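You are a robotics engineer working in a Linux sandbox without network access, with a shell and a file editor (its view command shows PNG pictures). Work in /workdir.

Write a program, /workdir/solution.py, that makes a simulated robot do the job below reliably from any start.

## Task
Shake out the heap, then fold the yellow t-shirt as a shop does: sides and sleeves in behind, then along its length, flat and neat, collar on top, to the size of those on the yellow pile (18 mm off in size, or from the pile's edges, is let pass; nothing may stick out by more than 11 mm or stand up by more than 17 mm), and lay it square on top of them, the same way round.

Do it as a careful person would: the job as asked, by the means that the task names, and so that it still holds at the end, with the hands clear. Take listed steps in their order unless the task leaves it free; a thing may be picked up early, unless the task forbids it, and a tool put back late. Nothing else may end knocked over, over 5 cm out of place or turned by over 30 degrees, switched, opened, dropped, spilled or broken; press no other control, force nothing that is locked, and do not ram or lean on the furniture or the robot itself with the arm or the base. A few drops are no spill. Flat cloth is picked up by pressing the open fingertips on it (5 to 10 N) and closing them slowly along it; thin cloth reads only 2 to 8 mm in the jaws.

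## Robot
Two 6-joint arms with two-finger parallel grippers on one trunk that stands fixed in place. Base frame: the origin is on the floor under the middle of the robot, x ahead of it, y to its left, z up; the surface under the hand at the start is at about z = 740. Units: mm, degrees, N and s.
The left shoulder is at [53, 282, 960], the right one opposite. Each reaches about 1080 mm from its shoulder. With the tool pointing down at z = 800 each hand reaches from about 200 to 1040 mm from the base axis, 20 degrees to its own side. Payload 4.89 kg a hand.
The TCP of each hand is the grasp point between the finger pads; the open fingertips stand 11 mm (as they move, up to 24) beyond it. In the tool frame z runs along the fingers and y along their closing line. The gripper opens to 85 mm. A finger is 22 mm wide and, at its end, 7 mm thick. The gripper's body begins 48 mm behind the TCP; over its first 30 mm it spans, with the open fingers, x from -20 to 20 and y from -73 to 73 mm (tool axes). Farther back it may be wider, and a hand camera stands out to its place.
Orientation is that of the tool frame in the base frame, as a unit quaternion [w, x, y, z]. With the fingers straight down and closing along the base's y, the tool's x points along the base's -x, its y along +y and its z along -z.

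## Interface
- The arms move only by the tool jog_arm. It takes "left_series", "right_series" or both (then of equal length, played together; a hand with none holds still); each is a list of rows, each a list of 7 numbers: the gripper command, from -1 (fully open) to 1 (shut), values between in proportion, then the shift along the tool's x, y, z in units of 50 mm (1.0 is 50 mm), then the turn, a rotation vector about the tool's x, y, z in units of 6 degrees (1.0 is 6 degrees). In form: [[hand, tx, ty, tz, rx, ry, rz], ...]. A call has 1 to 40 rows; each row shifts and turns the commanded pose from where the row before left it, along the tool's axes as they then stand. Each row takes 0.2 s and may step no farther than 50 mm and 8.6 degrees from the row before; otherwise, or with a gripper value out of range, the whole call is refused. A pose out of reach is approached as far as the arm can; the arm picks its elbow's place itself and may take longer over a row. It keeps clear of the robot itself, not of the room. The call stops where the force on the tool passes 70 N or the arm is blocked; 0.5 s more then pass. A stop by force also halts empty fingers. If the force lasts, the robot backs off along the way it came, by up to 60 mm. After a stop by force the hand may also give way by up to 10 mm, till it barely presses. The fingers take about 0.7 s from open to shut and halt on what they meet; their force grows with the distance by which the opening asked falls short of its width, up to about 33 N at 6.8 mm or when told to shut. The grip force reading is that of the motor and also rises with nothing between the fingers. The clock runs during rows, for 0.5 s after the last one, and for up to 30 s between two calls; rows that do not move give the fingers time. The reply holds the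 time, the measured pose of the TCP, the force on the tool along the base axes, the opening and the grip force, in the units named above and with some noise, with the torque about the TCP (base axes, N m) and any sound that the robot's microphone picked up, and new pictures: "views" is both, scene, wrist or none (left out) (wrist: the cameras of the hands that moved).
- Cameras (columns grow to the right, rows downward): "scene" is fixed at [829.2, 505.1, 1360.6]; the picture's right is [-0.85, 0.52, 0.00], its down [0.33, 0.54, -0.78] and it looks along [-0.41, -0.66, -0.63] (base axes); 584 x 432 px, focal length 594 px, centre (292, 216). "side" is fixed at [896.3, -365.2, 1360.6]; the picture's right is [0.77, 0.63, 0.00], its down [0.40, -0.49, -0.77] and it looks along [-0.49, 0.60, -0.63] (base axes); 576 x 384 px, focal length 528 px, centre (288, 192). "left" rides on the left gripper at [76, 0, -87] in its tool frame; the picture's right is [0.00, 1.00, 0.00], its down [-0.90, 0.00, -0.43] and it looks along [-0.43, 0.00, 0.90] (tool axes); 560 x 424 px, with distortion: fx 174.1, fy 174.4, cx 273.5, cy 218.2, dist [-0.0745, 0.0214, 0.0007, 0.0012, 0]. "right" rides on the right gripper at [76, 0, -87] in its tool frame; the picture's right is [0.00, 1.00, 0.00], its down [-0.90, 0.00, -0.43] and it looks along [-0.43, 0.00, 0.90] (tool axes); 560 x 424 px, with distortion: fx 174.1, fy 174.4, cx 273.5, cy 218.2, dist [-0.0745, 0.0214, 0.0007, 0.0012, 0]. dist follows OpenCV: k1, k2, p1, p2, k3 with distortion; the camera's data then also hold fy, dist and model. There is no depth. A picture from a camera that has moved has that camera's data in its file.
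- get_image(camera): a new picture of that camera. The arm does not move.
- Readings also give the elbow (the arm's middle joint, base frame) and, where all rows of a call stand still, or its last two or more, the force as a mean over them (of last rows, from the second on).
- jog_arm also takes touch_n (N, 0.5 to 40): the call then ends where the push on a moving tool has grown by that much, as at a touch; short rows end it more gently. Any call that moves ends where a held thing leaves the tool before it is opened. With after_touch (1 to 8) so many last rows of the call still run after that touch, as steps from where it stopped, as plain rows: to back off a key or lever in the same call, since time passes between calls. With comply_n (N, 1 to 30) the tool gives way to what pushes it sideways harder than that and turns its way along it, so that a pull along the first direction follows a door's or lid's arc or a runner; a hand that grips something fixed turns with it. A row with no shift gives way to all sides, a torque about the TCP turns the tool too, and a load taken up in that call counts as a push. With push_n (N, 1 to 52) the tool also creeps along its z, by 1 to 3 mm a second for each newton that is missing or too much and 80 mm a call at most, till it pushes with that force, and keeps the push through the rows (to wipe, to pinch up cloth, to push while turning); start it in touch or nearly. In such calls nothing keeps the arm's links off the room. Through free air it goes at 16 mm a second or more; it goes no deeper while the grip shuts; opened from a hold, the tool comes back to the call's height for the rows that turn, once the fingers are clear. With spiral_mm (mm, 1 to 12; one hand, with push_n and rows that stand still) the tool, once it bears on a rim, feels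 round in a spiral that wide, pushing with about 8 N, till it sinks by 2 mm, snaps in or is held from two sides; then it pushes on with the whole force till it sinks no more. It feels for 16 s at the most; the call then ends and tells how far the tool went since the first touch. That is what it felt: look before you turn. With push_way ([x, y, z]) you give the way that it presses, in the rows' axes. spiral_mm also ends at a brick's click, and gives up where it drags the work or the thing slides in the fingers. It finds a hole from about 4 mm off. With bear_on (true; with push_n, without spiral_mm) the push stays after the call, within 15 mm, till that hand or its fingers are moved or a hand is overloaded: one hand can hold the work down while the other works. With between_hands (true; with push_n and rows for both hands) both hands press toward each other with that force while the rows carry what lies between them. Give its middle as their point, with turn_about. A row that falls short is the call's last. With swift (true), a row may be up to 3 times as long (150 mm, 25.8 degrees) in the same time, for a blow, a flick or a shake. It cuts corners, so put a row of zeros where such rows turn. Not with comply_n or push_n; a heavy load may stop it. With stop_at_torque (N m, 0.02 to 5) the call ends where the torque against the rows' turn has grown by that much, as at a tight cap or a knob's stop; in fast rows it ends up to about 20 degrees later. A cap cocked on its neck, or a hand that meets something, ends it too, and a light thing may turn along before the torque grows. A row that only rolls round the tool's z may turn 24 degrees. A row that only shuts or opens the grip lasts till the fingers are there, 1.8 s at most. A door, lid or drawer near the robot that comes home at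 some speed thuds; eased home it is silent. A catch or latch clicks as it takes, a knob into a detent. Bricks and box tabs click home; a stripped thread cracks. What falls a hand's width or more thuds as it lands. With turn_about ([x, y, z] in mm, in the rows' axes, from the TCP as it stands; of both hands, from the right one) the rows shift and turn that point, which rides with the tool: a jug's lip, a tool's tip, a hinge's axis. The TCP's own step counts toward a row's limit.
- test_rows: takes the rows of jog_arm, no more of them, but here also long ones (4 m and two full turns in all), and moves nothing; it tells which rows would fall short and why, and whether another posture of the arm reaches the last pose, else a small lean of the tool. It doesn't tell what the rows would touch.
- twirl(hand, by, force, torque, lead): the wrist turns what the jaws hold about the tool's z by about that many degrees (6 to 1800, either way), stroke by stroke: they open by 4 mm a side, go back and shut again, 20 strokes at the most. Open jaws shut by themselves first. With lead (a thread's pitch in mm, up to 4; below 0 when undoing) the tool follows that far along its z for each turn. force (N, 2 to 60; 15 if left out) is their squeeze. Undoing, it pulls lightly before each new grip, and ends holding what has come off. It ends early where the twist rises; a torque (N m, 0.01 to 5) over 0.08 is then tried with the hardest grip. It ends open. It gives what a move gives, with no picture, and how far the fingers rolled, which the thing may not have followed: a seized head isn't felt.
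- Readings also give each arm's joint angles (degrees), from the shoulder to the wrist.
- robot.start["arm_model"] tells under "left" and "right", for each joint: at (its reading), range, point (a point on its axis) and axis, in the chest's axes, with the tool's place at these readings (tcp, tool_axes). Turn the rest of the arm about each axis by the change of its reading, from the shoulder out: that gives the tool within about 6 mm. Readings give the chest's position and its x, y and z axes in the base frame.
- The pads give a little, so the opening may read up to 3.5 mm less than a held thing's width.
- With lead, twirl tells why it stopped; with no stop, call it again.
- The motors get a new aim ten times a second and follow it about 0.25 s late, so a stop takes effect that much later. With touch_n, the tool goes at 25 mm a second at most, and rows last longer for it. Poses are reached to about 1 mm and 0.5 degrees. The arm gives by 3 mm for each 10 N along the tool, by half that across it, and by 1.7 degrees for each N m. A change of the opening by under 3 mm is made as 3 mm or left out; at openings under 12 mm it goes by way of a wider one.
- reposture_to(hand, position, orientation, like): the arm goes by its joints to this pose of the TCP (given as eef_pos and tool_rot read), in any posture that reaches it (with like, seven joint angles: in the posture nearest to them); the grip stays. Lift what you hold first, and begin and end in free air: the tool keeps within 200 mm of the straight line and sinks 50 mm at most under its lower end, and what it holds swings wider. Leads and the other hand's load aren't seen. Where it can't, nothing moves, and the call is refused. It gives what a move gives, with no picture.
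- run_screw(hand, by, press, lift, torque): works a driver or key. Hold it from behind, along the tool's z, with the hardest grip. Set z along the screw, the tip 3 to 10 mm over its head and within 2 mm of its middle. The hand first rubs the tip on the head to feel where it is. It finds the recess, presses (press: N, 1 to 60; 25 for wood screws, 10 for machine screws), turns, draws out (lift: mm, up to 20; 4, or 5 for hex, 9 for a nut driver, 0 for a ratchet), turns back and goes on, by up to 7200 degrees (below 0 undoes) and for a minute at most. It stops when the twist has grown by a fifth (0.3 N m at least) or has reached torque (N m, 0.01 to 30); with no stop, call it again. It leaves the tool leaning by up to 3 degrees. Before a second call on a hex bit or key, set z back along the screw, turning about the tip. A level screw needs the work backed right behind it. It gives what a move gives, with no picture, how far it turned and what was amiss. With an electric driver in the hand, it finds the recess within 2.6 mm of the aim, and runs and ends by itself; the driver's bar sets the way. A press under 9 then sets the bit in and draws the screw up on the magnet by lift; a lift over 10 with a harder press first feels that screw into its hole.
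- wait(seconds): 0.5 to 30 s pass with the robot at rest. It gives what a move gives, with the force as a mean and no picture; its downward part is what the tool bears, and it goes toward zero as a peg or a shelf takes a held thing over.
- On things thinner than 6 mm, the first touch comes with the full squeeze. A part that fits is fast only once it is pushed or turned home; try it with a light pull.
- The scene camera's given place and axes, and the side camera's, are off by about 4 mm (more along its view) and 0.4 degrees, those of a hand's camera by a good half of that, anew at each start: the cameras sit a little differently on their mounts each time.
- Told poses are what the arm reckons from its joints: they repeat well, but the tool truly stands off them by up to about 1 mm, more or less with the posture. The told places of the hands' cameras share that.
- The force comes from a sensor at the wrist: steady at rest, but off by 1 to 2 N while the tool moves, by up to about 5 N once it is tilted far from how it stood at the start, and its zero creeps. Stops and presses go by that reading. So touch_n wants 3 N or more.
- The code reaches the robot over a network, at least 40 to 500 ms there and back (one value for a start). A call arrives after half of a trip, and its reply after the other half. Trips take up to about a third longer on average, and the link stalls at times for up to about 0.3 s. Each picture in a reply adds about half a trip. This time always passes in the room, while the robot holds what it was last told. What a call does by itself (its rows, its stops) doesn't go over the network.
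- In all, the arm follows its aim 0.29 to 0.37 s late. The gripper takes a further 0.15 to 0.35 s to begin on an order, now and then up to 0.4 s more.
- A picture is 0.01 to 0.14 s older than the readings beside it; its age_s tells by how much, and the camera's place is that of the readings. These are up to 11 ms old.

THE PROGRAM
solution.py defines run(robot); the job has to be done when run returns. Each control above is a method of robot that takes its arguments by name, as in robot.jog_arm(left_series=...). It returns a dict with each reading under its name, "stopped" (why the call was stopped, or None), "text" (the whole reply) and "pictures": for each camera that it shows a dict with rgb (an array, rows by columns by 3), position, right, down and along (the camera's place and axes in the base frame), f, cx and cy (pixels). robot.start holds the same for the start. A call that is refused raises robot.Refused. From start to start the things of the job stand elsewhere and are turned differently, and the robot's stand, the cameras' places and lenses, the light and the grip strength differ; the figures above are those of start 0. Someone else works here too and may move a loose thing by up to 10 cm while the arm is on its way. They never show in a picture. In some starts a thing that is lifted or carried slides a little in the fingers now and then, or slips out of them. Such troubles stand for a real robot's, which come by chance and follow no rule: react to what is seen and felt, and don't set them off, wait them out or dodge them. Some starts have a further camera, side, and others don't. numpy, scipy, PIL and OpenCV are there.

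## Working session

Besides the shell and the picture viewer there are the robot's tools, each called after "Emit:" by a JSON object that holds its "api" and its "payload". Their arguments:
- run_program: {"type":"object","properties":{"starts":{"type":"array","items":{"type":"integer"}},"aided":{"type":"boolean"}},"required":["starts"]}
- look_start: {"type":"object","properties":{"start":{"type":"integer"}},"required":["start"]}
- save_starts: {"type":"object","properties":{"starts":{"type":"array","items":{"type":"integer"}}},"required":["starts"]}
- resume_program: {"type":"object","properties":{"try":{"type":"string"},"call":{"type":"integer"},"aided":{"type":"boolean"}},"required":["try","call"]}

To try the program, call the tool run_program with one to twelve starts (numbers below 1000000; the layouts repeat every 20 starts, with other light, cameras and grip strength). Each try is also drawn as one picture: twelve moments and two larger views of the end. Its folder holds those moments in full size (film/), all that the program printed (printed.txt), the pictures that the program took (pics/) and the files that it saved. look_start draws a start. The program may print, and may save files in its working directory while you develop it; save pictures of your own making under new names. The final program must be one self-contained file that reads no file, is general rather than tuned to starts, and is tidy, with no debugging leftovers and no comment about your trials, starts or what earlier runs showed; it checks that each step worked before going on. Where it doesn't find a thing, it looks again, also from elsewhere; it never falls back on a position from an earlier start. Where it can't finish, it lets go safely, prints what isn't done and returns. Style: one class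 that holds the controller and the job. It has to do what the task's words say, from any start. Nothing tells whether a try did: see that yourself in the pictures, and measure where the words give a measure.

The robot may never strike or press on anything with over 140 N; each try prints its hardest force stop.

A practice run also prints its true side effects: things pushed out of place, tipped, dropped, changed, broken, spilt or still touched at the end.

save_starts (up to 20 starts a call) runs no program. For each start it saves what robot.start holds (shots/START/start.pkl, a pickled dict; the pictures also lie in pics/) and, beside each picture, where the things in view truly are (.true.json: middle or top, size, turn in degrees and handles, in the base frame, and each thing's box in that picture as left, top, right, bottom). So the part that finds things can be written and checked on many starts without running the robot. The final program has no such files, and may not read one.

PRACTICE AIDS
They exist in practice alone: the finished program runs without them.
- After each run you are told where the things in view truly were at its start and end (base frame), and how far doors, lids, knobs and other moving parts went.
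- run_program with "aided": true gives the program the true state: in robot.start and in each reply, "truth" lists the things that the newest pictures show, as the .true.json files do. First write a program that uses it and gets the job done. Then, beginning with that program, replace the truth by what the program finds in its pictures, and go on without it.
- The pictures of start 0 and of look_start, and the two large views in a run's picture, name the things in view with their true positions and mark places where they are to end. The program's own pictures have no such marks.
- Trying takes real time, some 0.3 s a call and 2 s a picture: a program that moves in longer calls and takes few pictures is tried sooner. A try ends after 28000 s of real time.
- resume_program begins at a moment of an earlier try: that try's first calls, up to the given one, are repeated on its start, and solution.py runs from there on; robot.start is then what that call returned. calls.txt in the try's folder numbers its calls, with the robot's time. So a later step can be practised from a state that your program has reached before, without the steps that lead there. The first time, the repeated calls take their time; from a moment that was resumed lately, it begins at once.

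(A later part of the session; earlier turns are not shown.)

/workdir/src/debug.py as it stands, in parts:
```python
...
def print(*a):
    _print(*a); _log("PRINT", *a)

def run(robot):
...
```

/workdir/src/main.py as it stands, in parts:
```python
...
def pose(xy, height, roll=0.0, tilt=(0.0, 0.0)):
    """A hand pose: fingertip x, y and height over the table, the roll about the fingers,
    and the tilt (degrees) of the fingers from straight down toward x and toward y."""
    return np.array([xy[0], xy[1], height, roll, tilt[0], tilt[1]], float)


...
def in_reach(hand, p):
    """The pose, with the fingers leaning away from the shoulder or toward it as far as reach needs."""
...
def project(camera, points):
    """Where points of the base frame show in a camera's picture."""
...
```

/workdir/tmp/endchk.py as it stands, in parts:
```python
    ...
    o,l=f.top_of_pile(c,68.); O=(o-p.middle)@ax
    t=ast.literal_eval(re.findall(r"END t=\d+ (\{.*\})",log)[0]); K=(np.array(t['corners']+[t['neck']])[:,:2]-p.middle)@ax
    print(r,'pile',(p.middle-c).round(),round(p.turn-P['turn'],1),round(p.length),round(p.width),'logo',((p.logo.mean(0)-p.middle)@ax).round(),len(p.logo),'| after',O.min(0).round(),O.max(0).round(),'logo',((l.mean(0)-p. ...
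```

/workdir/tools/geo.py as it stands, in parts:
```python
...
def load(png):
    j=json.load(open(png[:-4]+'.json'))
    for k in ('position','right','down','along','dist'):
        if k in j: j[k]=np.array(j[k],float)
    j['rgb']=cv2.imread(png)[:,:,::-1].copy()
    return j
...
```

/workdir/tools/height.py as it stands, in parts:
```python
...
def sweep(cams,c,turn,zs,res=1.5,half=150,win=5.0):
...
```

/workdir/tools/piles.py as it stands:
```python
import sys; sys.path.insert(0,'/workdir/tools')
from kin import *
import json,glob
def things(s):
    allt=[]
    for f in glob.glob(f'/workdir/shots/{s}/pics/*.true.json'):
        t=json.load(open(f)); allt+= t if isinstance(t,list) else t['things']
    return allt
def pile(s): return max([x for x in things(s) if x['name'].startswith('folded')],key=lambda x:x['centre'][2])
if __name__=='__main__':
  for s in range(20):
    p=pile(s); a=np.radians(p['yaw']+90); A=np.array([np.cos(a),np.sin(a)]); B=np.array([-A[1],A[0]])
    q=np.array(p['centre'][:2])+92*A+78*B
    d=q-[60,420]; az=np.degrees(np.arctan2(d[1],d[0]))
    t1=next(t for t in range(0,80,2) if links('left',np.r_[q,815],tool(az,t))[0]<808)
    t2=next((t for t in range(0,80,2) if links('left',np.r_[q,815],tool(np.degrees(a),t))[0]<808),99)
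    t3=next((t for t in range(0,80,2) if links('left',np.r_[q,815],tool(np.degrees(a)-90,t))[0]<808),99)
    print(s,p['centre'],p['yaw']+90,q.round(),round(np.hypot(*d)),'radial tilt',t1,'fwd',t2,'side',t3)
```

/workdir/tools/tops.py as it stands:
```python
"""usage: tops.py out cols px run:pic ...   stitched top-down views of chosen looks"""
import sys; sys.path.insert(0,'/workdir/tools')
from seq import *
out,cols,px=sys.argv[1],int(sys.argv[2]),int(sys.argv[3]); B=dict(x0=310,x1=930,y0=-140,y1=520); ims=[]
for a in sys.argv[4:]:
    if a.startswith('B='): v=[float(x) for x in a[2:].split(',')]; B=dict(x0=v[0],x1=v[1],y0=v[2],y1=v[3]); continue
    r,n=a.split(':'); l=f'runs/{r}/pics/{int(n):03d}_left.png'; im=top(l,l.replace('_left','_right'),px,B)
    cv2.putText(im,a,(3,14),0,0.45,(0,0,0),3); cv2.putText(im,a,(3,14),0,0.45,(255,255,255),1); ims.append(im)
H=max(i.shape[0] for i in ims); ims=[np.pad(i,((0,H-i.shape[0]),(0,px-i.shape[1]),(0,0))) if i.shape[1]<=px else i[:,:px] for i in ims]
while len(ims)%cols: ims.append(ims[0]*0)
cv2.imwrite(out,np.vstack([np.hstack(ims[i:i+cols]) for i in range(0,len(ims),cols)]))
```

View /workdir/tmp/m.png

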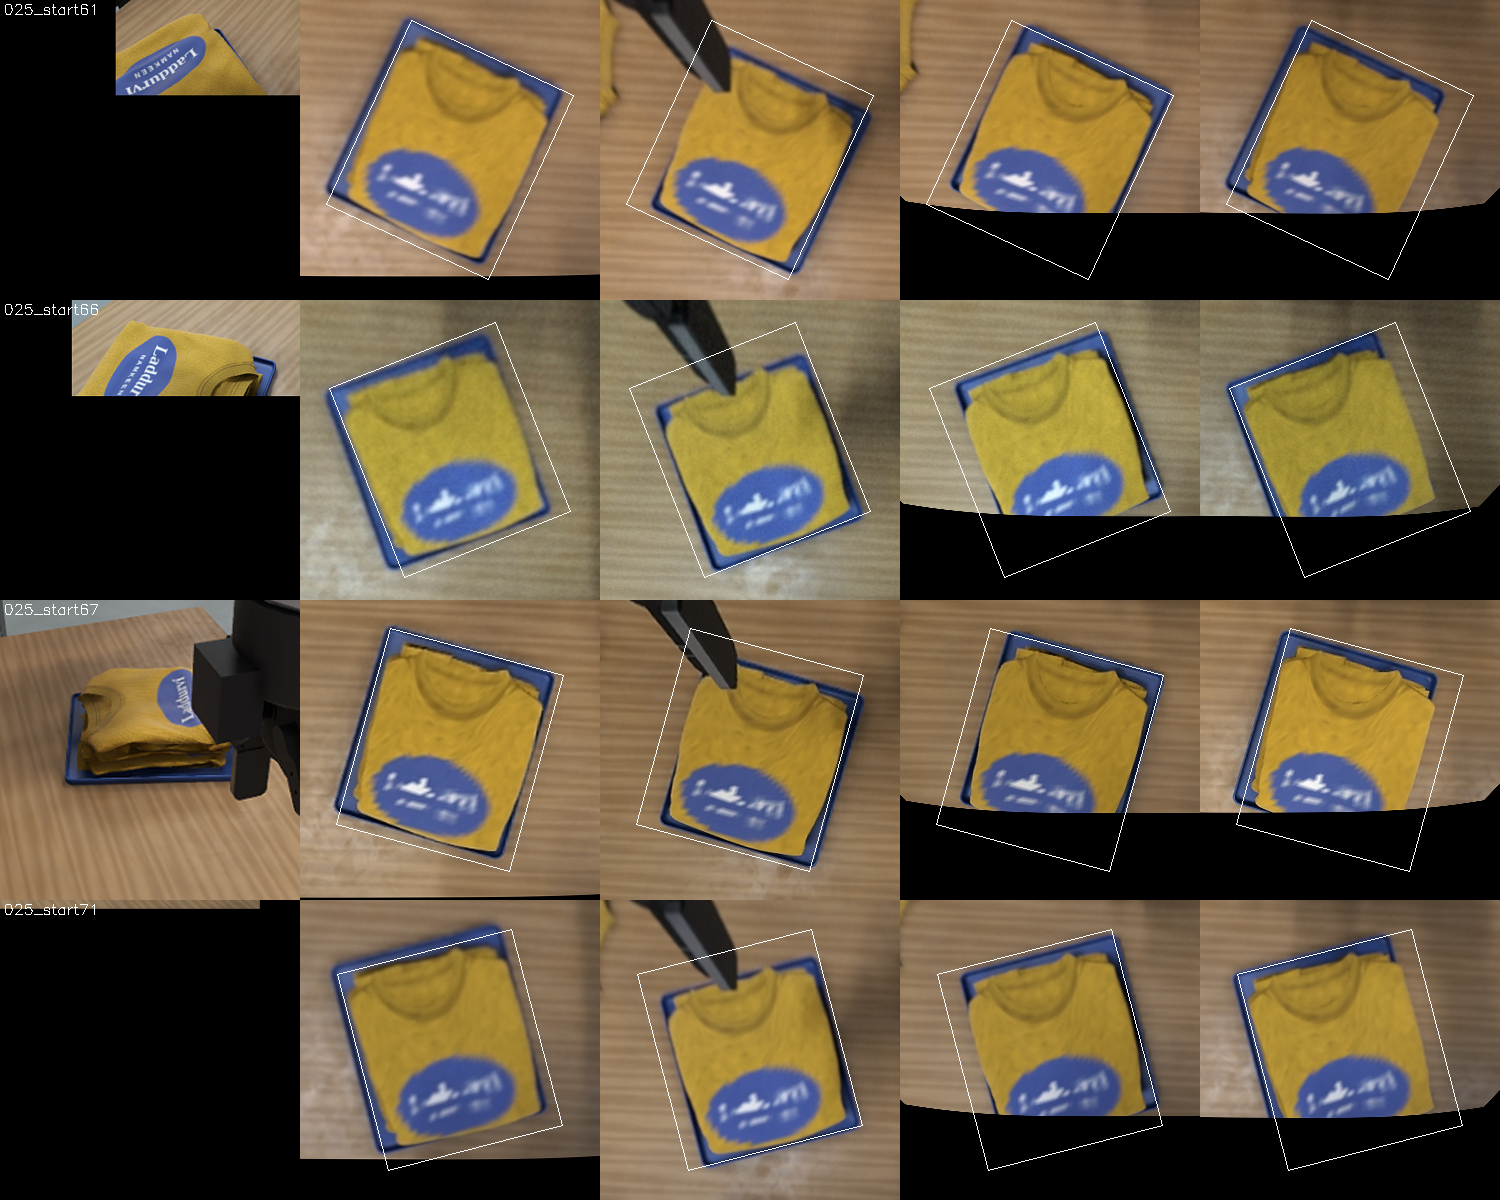

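```bash
cd /workdir && ls runs/025_start66/pics/*.png | xargs -n1 basename | tr '\n' ' '; echo; ls runs/025_start66/film; cat tools/ends.py; tail -8 runs/025_start66/log.txt | cut -c1-500
```

```text
000_left.png 000_right.png 000_scene.png 000_side.png 001_left.png 001_right.png 002_right.png 003_right.png 005_right.png 006_right.png 007_left.png 007_right.png 018_left.png 018_right.png 027_left.png 038_left.png 038_right.png 051_left.png 051_right.png 061_left.png 061_right.png 062_left.png 062_right.png 069_left.png 069_right.png 075_left.png 075_right.png 082_left.png 082_right.png 083_right.png 084_right.png 086_right.png 087_right.png 088_left.png 088_right.png 097_left.png 097_right.png 098_right.png 099_right.png 100_right.png 102_right.png 
00_0s.png
01_20s.png
02_33s.png
03_55s.png
04_85s.png
05_97s.png
06_121s.png
07_141s.png
08_171s.png
09_204s.png
10_229s.png
11_262s.png
"""usage: ends.py out run... : scene crop of the end, and top-down wrist views of the packet and the pile"""
import sys,glob,re,ast; sys.path.insert(0,'/workdir/tools')
from geo import *
rows=[]
for r in sys.argv[2:]:
    d='runs/'+r; log=open(d+'/log.txt').read()
    m=re.findall(r"< measure_pile (\{.*\})",log); p=ast.literal_eval(m[0]); c=np.array(p['middle'])
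    film=cv2.imread(sorted(glob.glob(d+'/film/*.png'))[-1])
    cam=load(d+'/pics/000_scene.png') if glob.glob(d+'/pics/000_scene.png') else load(f"shots/{int(r.split('start')[1])%20}/pics/000_scene.png")
    ray=np.r_[c,790]-np.array(cam['position']); z=ray@cam['along']; k=film.shape[1]/cam['rgb'].shape[1]
    u,v=k*(cam['f']*(ray@cam['right'])/z+cam['cx']),k*(cam['f']*(ray@cam['down'])/z+cam['cy']); h=k*cam['f']*200/z
    M=np.array([[150/h,0,150-u*150/h],[0,150/h,150-v*150/h]]); ims=[cv2.warpAffine(film,M,(300,300),flags=cv2.INTER_CUBIC)]
    cv2.putText(ims[0],r,(3,14),0,0.5,(255,255,255),1)
    B=dict(x0=c[0]-180,x1=c[0]+180,y0=c[1]-180,y1=c[1]+180,res=1.2)
    pics=[q for q in sorted(glob.glob(d+'/pics/*_right.png'))]
    near=[q for q in pics[6:] if np.linalg.norm(np.array(load(q)['position'])[:2]-c)<200]
    for q in near[:4]:
        im=ortho(load(q),z=805,**B)[:300,:300,::-1].copy()
        t=np.radians(p['turn']); a=np.array([np.cos(t),np.sin(t)]); l=np.array([-a[1],a[0]])
        P=[c+sa*122*a+sl*107.5*l for sa,sl in ((1,1),(1,-1),(-1,-1),(-1,1))]
        cv2.polylines(im,[np.array([[(B['y1']-q[1])/1.2,(B['x1']-q[0])/1.2] for q in P],np.int32)],True,(255,255,255),1); ims.append(im)
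    while len(ims)<5: ims.append(ims[0]*0)
    rows.append(np.hstack(ims))
cv2.imwrite(sys.argv[1],np.vstack(rows))
   PACKET L 235 W 199 out 2 pile 234 207
[t=222 c63] < measure_packet {'middle': [616.0, 252.0], 'turn': -84.61, 'length': 235.22, 'width': 198.99} 
[t=231 c65] < pinch True w 7.7 7.7 aim [697.0, 175.0, 8.0] [552.0, 165.0, 11.0] 
[t=262 c75] < fault_on_pile None {'own_corners': [[614.0, -222.0, 790.0], [660.0, -353.0, 792.0], [573.0, -283.0, 803.0], [604.0, -354.0, 805.0]], 'neck': [667.0, -273.0, 787.0], 'top_z': 819.0, 'lies_open': 0.28, 'corners': [[416.0, -274.0, 810.0], [488.0, -455.0, 809.0], [700.0, -370.0, 792.0], [614.0, -188.0, 785.0]]}
PRINT The shirt lies folded on the pile.
DONE t=262 {'own_corners': [[614.0, -222.0, 790.0], [660.0, -353.0, 792.0], [573.0, -283.0, 803.0], [604.0, -354.0, 805.0]], 'neck': [667.0, -273.0, 787.0], 'top_z': 819.0, 'lies_open': 0.28, 'corners': [[416.0, -274.0, 810.0], [488.0, -455.0, 809.0], [700.0, -370.0, 792.0], [614.0, -188.0, 785.0]]}
END t=262 {'own_corners': [[614.0, -222.0, 790.0], [660.0, -353.0, 792.0], [573.0, -283.0, 803.0], [604.0, -354.0, 805.0]], 'neck': [667.0, -273.0, 787.0], 'top_z': 819.0, 'lies_open': 0.28, 'corners': [[416.0, -274.0, 810.0], [488.0, -455.0, 809.0], [700.0, -370.0, 792.0], [614.0, -188.0, 785.0]]}
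PILE {'name': 'folded yellow t-shirt', 'centre': [560.0, -320.0, 775.0], 'size': [215.0, 244.0, 21.0], 'yaw': -69.0, 'tilt': 0, 'foot_top_z': [765.0, 785.0]}
```

```bash
cd /workdir && cat > tools/final.py <<'EOF'
"""usage: final.py out run... : the end state: stereo top view, height map and two raw views; the true pile's box in white"""
import sys,glob,re,ast,os; sys.path.insert(0,'/workdir/tools')
from height import *
from piles import pile
rows=[]
for r in sys.argv[2:]:
    d='runs/'+r; log=open(d+'/log.txt').read() if os.path.exists(d+'/log.txt') else ''
    m=re.findall(r"PILE (\{.*\})",log); P=ast.literal_eval(m[0]) if m else pile(int(r.split('start')[1])%20)
    if P['centre'][2]<770: P=pile(int(r.split('start')[1])%20)
    c=np.array(P['centre'][:2]); turn=P['yaw']+90; t=np.radians(turn); a=np.array([np.cos(t),np.sin(t)]); l=np.array([-a[1],a[0]])
    cams=[load(q) for q in sorted(glob.glob(d+'/pics/*_right.png'))[-4:]]
    H,S,im=sweep(cams,c,turn,np.arange(780,840,1.0))
    col=cv2.applyColorMap(np.clip((H-785)*255/45,0,255).astype('u1'),cv2.COLORMAP_TURBO); col[S<0.1]=0
    core=H[35:165,40:160][S[35:165,40:160]>0.1]-785
    s='%s median %.0f p90 %.0f p99 %.0f'%(r,np.median(core),np.percentile(core,90),np.percentile(core,99))
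    m=re.findall(r"END t=\d+ (\{.*\})",log)
    if m:
        T=ast.literal_eval(m[0]); K=(np.array(T['corners']+[T['neck']])[:,:2]-c)@np.array([a,l]).T
        s+=' | top %.0f corners %s neck %s'%(T['top_z']-785,K[:4].round().astype(int).tolist(),K[4].round())
    print(s)
    ims=[cv2.resize(x,(300,300),interpolation=cv2.INTER_CUBIC) for x in (im[:,:,::-1].copy(),col)]
    for x in ims: cv2.rectangle(x,(150-107,150-122),(150+107,150+122),(255,255,255),1)
    cv2.putText(ims[0],r,(3,14),0,0.5,(255,255,255),1)
    for cam in (cams[0],cams[2],cams[3]):
        u,v=project(cam,np.array([[np.r_[c,805]]])); u,v=float(u[0,0]),float(v[0,0]); h=130
        ims.append(cv2.warpAffine(cam['rgb'][:,:,::-1],np.array([[150/h,0,150-u*150/h],[0,150/h,150-v*150/h]]),(300,300),flags=cv2.INTER_CUBIC))
    rows.append(np.hstack(ims))
cv2.imwrite(sys.argv[1],np.vstack(rows))
EOF
python tools/final.py tmp/m.png 025_start{61,66,67,71}
```

```text
025_start61 median 30 p90 37 p99 53 | top 38 corners [[-118, -93], [116, -92], [97, 111], [-114, 97]] neck [123.   4.]
025_start66 median 21 p90 29 p99 54 | top 34 corners [[-118, 95], [-116, -100], [113, -97], [98, 104]] neck [117.   6.]
025_start67 median 30 p90 35 p99 54 | top 37 corners [[-119, -92], [107, -83], [92, 113], [-114, 104]] neck [107.  11.]
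025_start71 median 26 p90 35 p99 45 | top 38 corners [[-100, 97], [-112, -91], [102, -123], [123, 83]] neck [126.  -6.]
```

View /workdir/tmp/m.png

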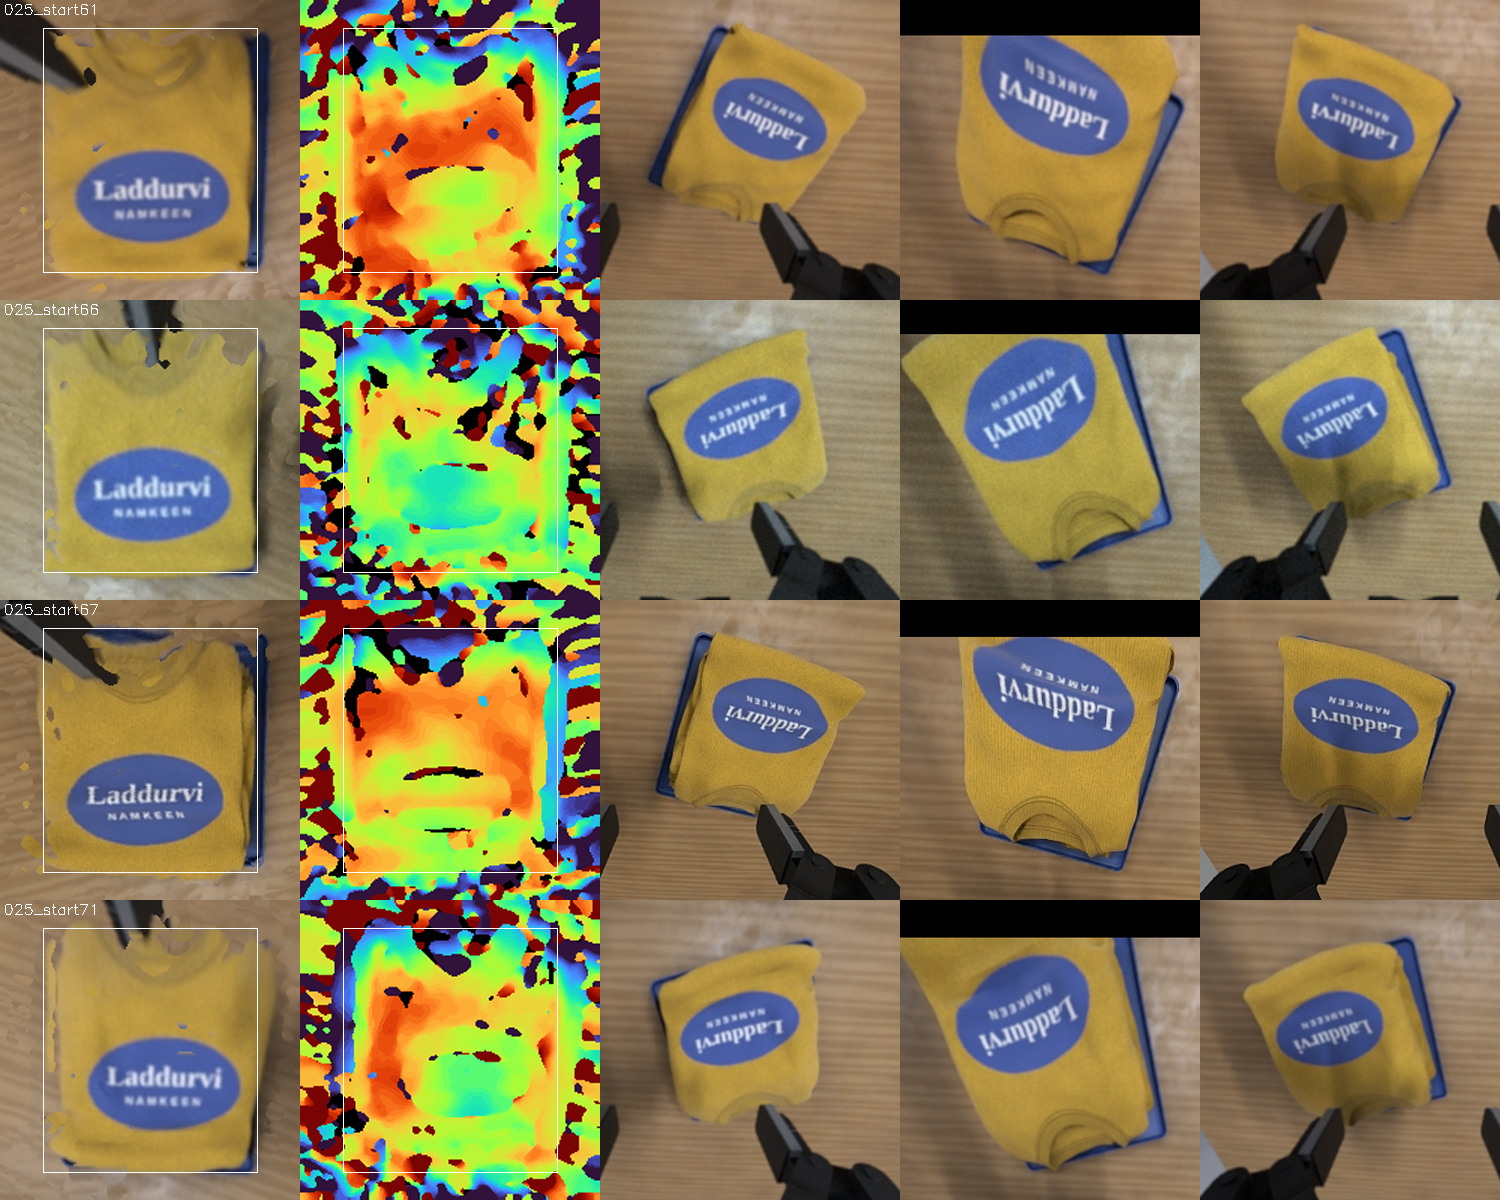

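```bash
cd /workdir && for r in 61 62 64 65 66 67 71 73 74 76; do echo "# $r"; grep -A12 "> fold_length" runs/025_start$r/log.txt | grep "pinch\|measure_packet" | cut -c1-130; grep "< measure_flat" runs/025_start$r/log.txt | grep -B0 "" | tail -0; done; python - <<'EOF'
import sys; sys.path.insert(0,'src')
from main import *
for y in (380,400,420,450,480):
  for x in (530,560,590):
    for lean in (10,20):
      p=pose((x,y),0,0,(lean,-9)); print(x,y,lean,in_reach('right',p)[3:].round(),end=' | ')
  print()
EOF
```

```text
# 61
[t=378 c106] < pinch True w 6.4 3.6 aim [690.0, 372.0, 4.0] [555.0, 379.0, 7.0] 
[t=399 c114] < measure_packet {'middle': [622.0, 60.0], 'turn': 88.96, 'length': 240.8, 'width': 207.86} 
[t=409 c116] < pinch True w 10.0 7.5 aim [549.0, 140.0, 9.0] [699.0, 144.0, 9.0] 
# 62
[t=382 c106] < pinch False w 38.0 38.4 aim [699.0, 457.0, 124.0] [569.0, 468.0, 128.0] 
[t=395 c110] < pinch False w 38.0 38.0 aim [704.0, 450.0, 124.0] [571.0, 476.0, 129.0] 
[t=407 c114] < pinch False w 38.0 38.0 aim [706.0, 443.0, 124.0] [574.0, 478.0, 129.0] 
# 64
[t=428 c118] < pinch False w 38.4 38.4 aim [707.0, 418.0, 124.0] [577.0, 435.0, 129.0] 
[t=440 c122] < pinch False w 38.4 37.6 aim [706.0, 411.0, 124.0] [579.0, 430.0, 128.0] 
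[t=450 c125] < pinch True w 7.6 3.6 aim [705.0, 371.0, 4.0] [577.0, 399.0, 8.0] 
# 65
[t=466 c116] < pinch True w 6.0 3.6 aim [692.0, 399.0, 4.0] [563.0, 400.0, 8.0] 
[t=491 c124] < measure_packet {'middle': [625.0, 74.0], 'turn': 89.35, 'length': 238.49, 'width': 199.9} 
[t=502 c126] < pinch True w 7.1 7.1 aim [554.0, 160.0, 7.0] [698.0, 151.0, 7.0] 
# 66
[t=199 c55] < pinch True w 5.6 6.4 aim [706.0, -49.0, 5.0] [581.0, -61.0, 6.0] 
[t=222 c63] < measure_packet {'middle': [616.0, 252.0], 'turn': -84.61, 'length': 235.22, 'width': 198.99} 
[t=231 c65] < pinch True w 7.7 7.7 aim [697.0, 175.0, 8.0] [552.0, 165.0, 11.0] 
# 67
[t=234 c65] < pinch True w 6.5 3.2 aim [712.0, 391.0, 5.0] [570.0, 410.0, 8.0] 
[t=256 c73] < measure_packet {'middle': [624.0, 75.0], 'turn': 85.43, 'length': 228.4, 'width': 210.29} 
[t=267 c75] < pinch True w 8.5 8.0 aim [552.0, 156.0, 8.0] [707.0, 148.0, 9.0] 
# 71
[t=191 c54] < pinch True w 5.3 5.0 aim [668.0, 373.0, 4.0] [538.0, 375.0, 7.0] 
[t=213 c62] < measure_packet {'middle': [629.0, 34.0], 'turn': 79.32, 'length': 237.69, 'width': 203.43} 
[t=222 c64] < pinch True w 7.6 6.9 aim [572.0, 128.0, 9.0] [714.0, 104.0, 9.0] 
# 73
[t=396 c99] < pinch False w 37.6 38.5 aim [696.0, 476.0, 126.0] [564.0, 484.0, 131.0] 
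[t=407 c102] < pinch True w 5.3 4.0 aim [698.0, 435.0, 4.0] [570.0, 454.0, 9.0] 
# 74
[t=431 c121] < pinch False w 37.9 37.2 aim [704.0, 484.0, 127.0] [582.0, 498.0, 131.0] 
[t=447 c126] < pinch True w 3.2 85.3 aim [564.0, 505.0, 5.0] [521.0, -300.0, 299.0] 
# 76
[t=482 c124] < pinch True w 4.3 3.6 aim [717.0, 399.0, 5.0] [588.0, 405.0, 7.0] 
[t=506 c132] < measure_packet {'middle': [639.0, 70.0], 'turn': 87.42, 'length': 233.93, 'width': 199.24} 
[t=516 c134] < pinch True w 9.9 7.1 aim [571.0, 152.0, 11.0] [718.0, 146.0, 8.0] 
530 380 10 [ 0. 13. -3.] | 530 380 20 [ 0. 21. -7.] | 560 380 10 [ 0. 15. -1.] | 560 380 20 [ 0. 23. -4.] | 590 380 10 [ 0. 17.  2.] | 590 380 20 [ 0. 25. -2.] | 
530 400 10 [ 0. 15.  0.] | 530 400 20 [ 0. 23. -3.] | 560 400 10 [ 0. 17.  3.] | 560 400 20 [ 0. 25. -1.] | 590 400 10 [ 0. 19.  6.] | 590 400 20 [ 0. 27.  2.] | 
530 420 10 [ 0. 17.  4.] | 530 420 20 [ 0. 25.  1.] | 560 420 10 [ 0. 19.  7.] | 560 420 20 [ 0. 27.  3.] | 590 420 10 [ 0. 22. 10.] | 590 420 20 [ 0. 30.  7.] | 
530 450 10 [ 0. 20. 10.] | 530 450 20 [ 0. 29.  7.] | 560 450 10 [ 0. 23. 13.] | 560 450 20 [ 0. 31. 10.] | 590 450 10 [ 0. 26. 16.] | 590 450 20 [ 0. 34. 14.] | 
530 480 10 [ 0. 24. 17.] | 530 480 20 [ 0. 33. 15.] | 560 480 10 [ 0. 27. 21.] | 560 480 20 [ 0. 36. 19.] | 590 480 10 [ 0. 30. 25.] | 590 480 20 [ 0. 40. 25.] | 
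```

```bash
cd /workdir && cat tools/seq.py | head -40; python tools/seq.py tmp/m.png 125 1 15 025_start{60,61,62,63,73,74} | tail -3
```

```text
"""usage: seq.py out tile_px first last run...  : one row per run of the top-down two-hand views"""
import sys,glob,os; sys.path.insert(0,'/workdir/tools')
from geo import *
def top(l,r,px,B):
    B=dict(B,res=(B['y1']-B['y0'])/px)
    cl,cr=load(l),load(r); a,b=ortho(cl,z=746,**B),ortho(cr,z=746,**B)
    mid=int((B['y1']-(cl['position'][1]+cr['position'][1])/2)/B['res']); b[:,:mid]=a[:,:mid]
    return b[:,:,::-1].copy()
def pairs(run):
    return [(l,l.replace('_left','_right')) for l in sorted(glob.glob(f'{run}/pics/*_left.png')) if os.path.exists(l.replace('_left','_right'))][2:]
if __name__=='__main__':
    out,px,first,last=sys.argv[1],int(sys.argv[2]),int(sys.argv[3]),int(sys.argv[4])
    B=dict(x0=310,x1=930,y0=-140,y1=520); rows=[]
    for run in sys.argv[5:]:
        ims=[]
        for l,r in pairs('runs/'+run)[first:last or None]:
            im=top(l,r,px,B); t=run.split('start')[1]+':'+os.path.basename(l)[:3]
            cv2.putText(im,t,(3,14),0,0.45,(0,0,0),3); cv2.putText(im,t,(3,14),0,0.45,(255,255,255),1); ims.append(im)
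        if ims: rows.append(np.hstack(ims))
    W=max(r.shape[1] for r in rows)
    cv2.imwrite(out,np.vstack([np.pad(r,((0,2),(0,W-r.shape[1]),(0,0))) for r in rows]))
```

View /workdir/tmp/m.png

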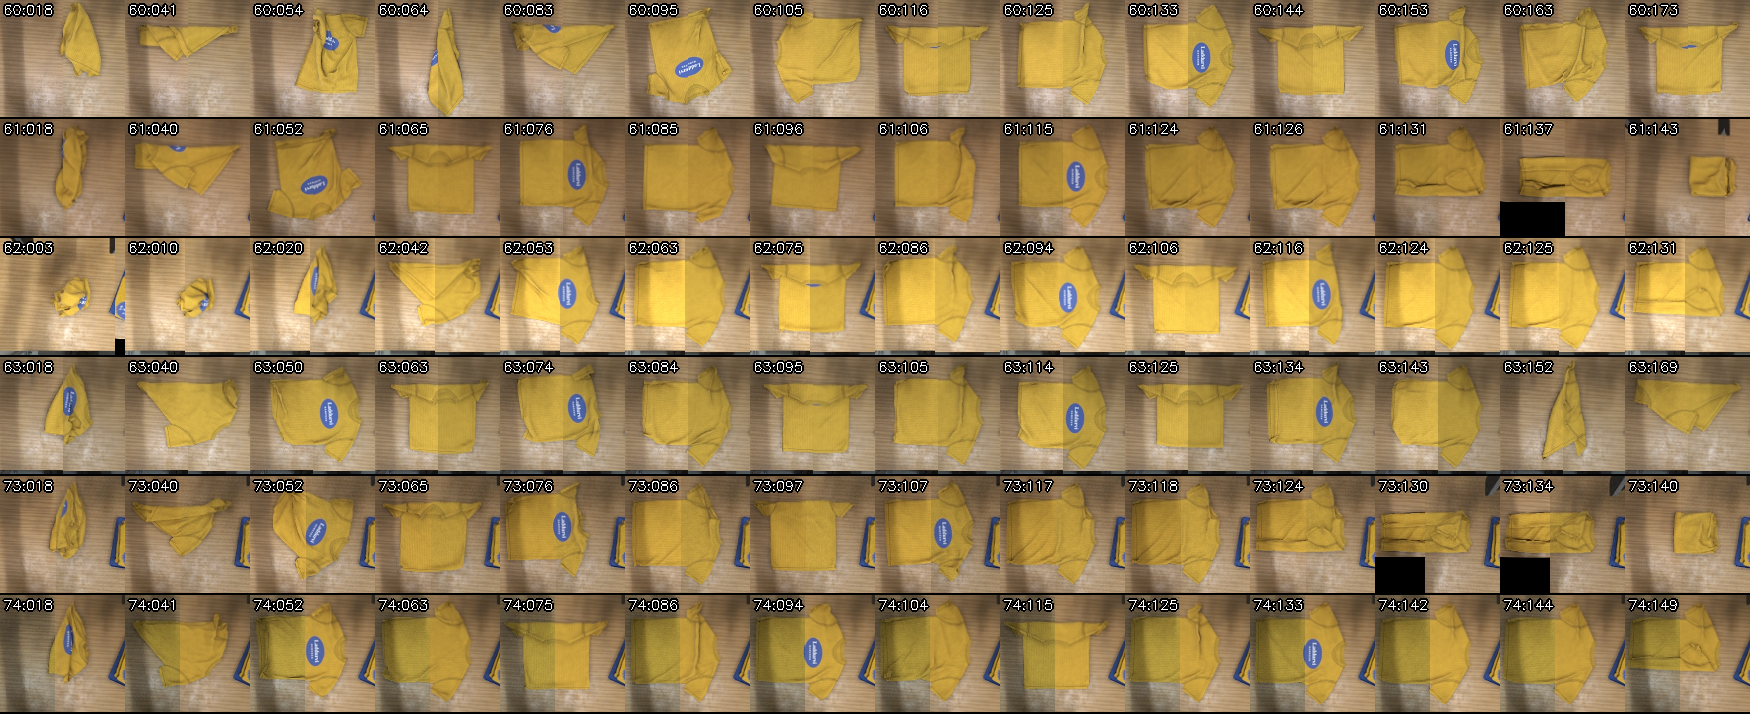

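```bash
cd /workdir && python tools/tops.py tmp/m.png 4 420 B=310,930,-120,520 025_start60:133 025_start62:094 025_start63:050 025_start63:084 025_start63:114 025_start63:143 025_start61:085 025_start62:063 025_start73:086 025_start74:063 025_start74:104 025_start61:124 | tail -3
```

```text
(no output)
```

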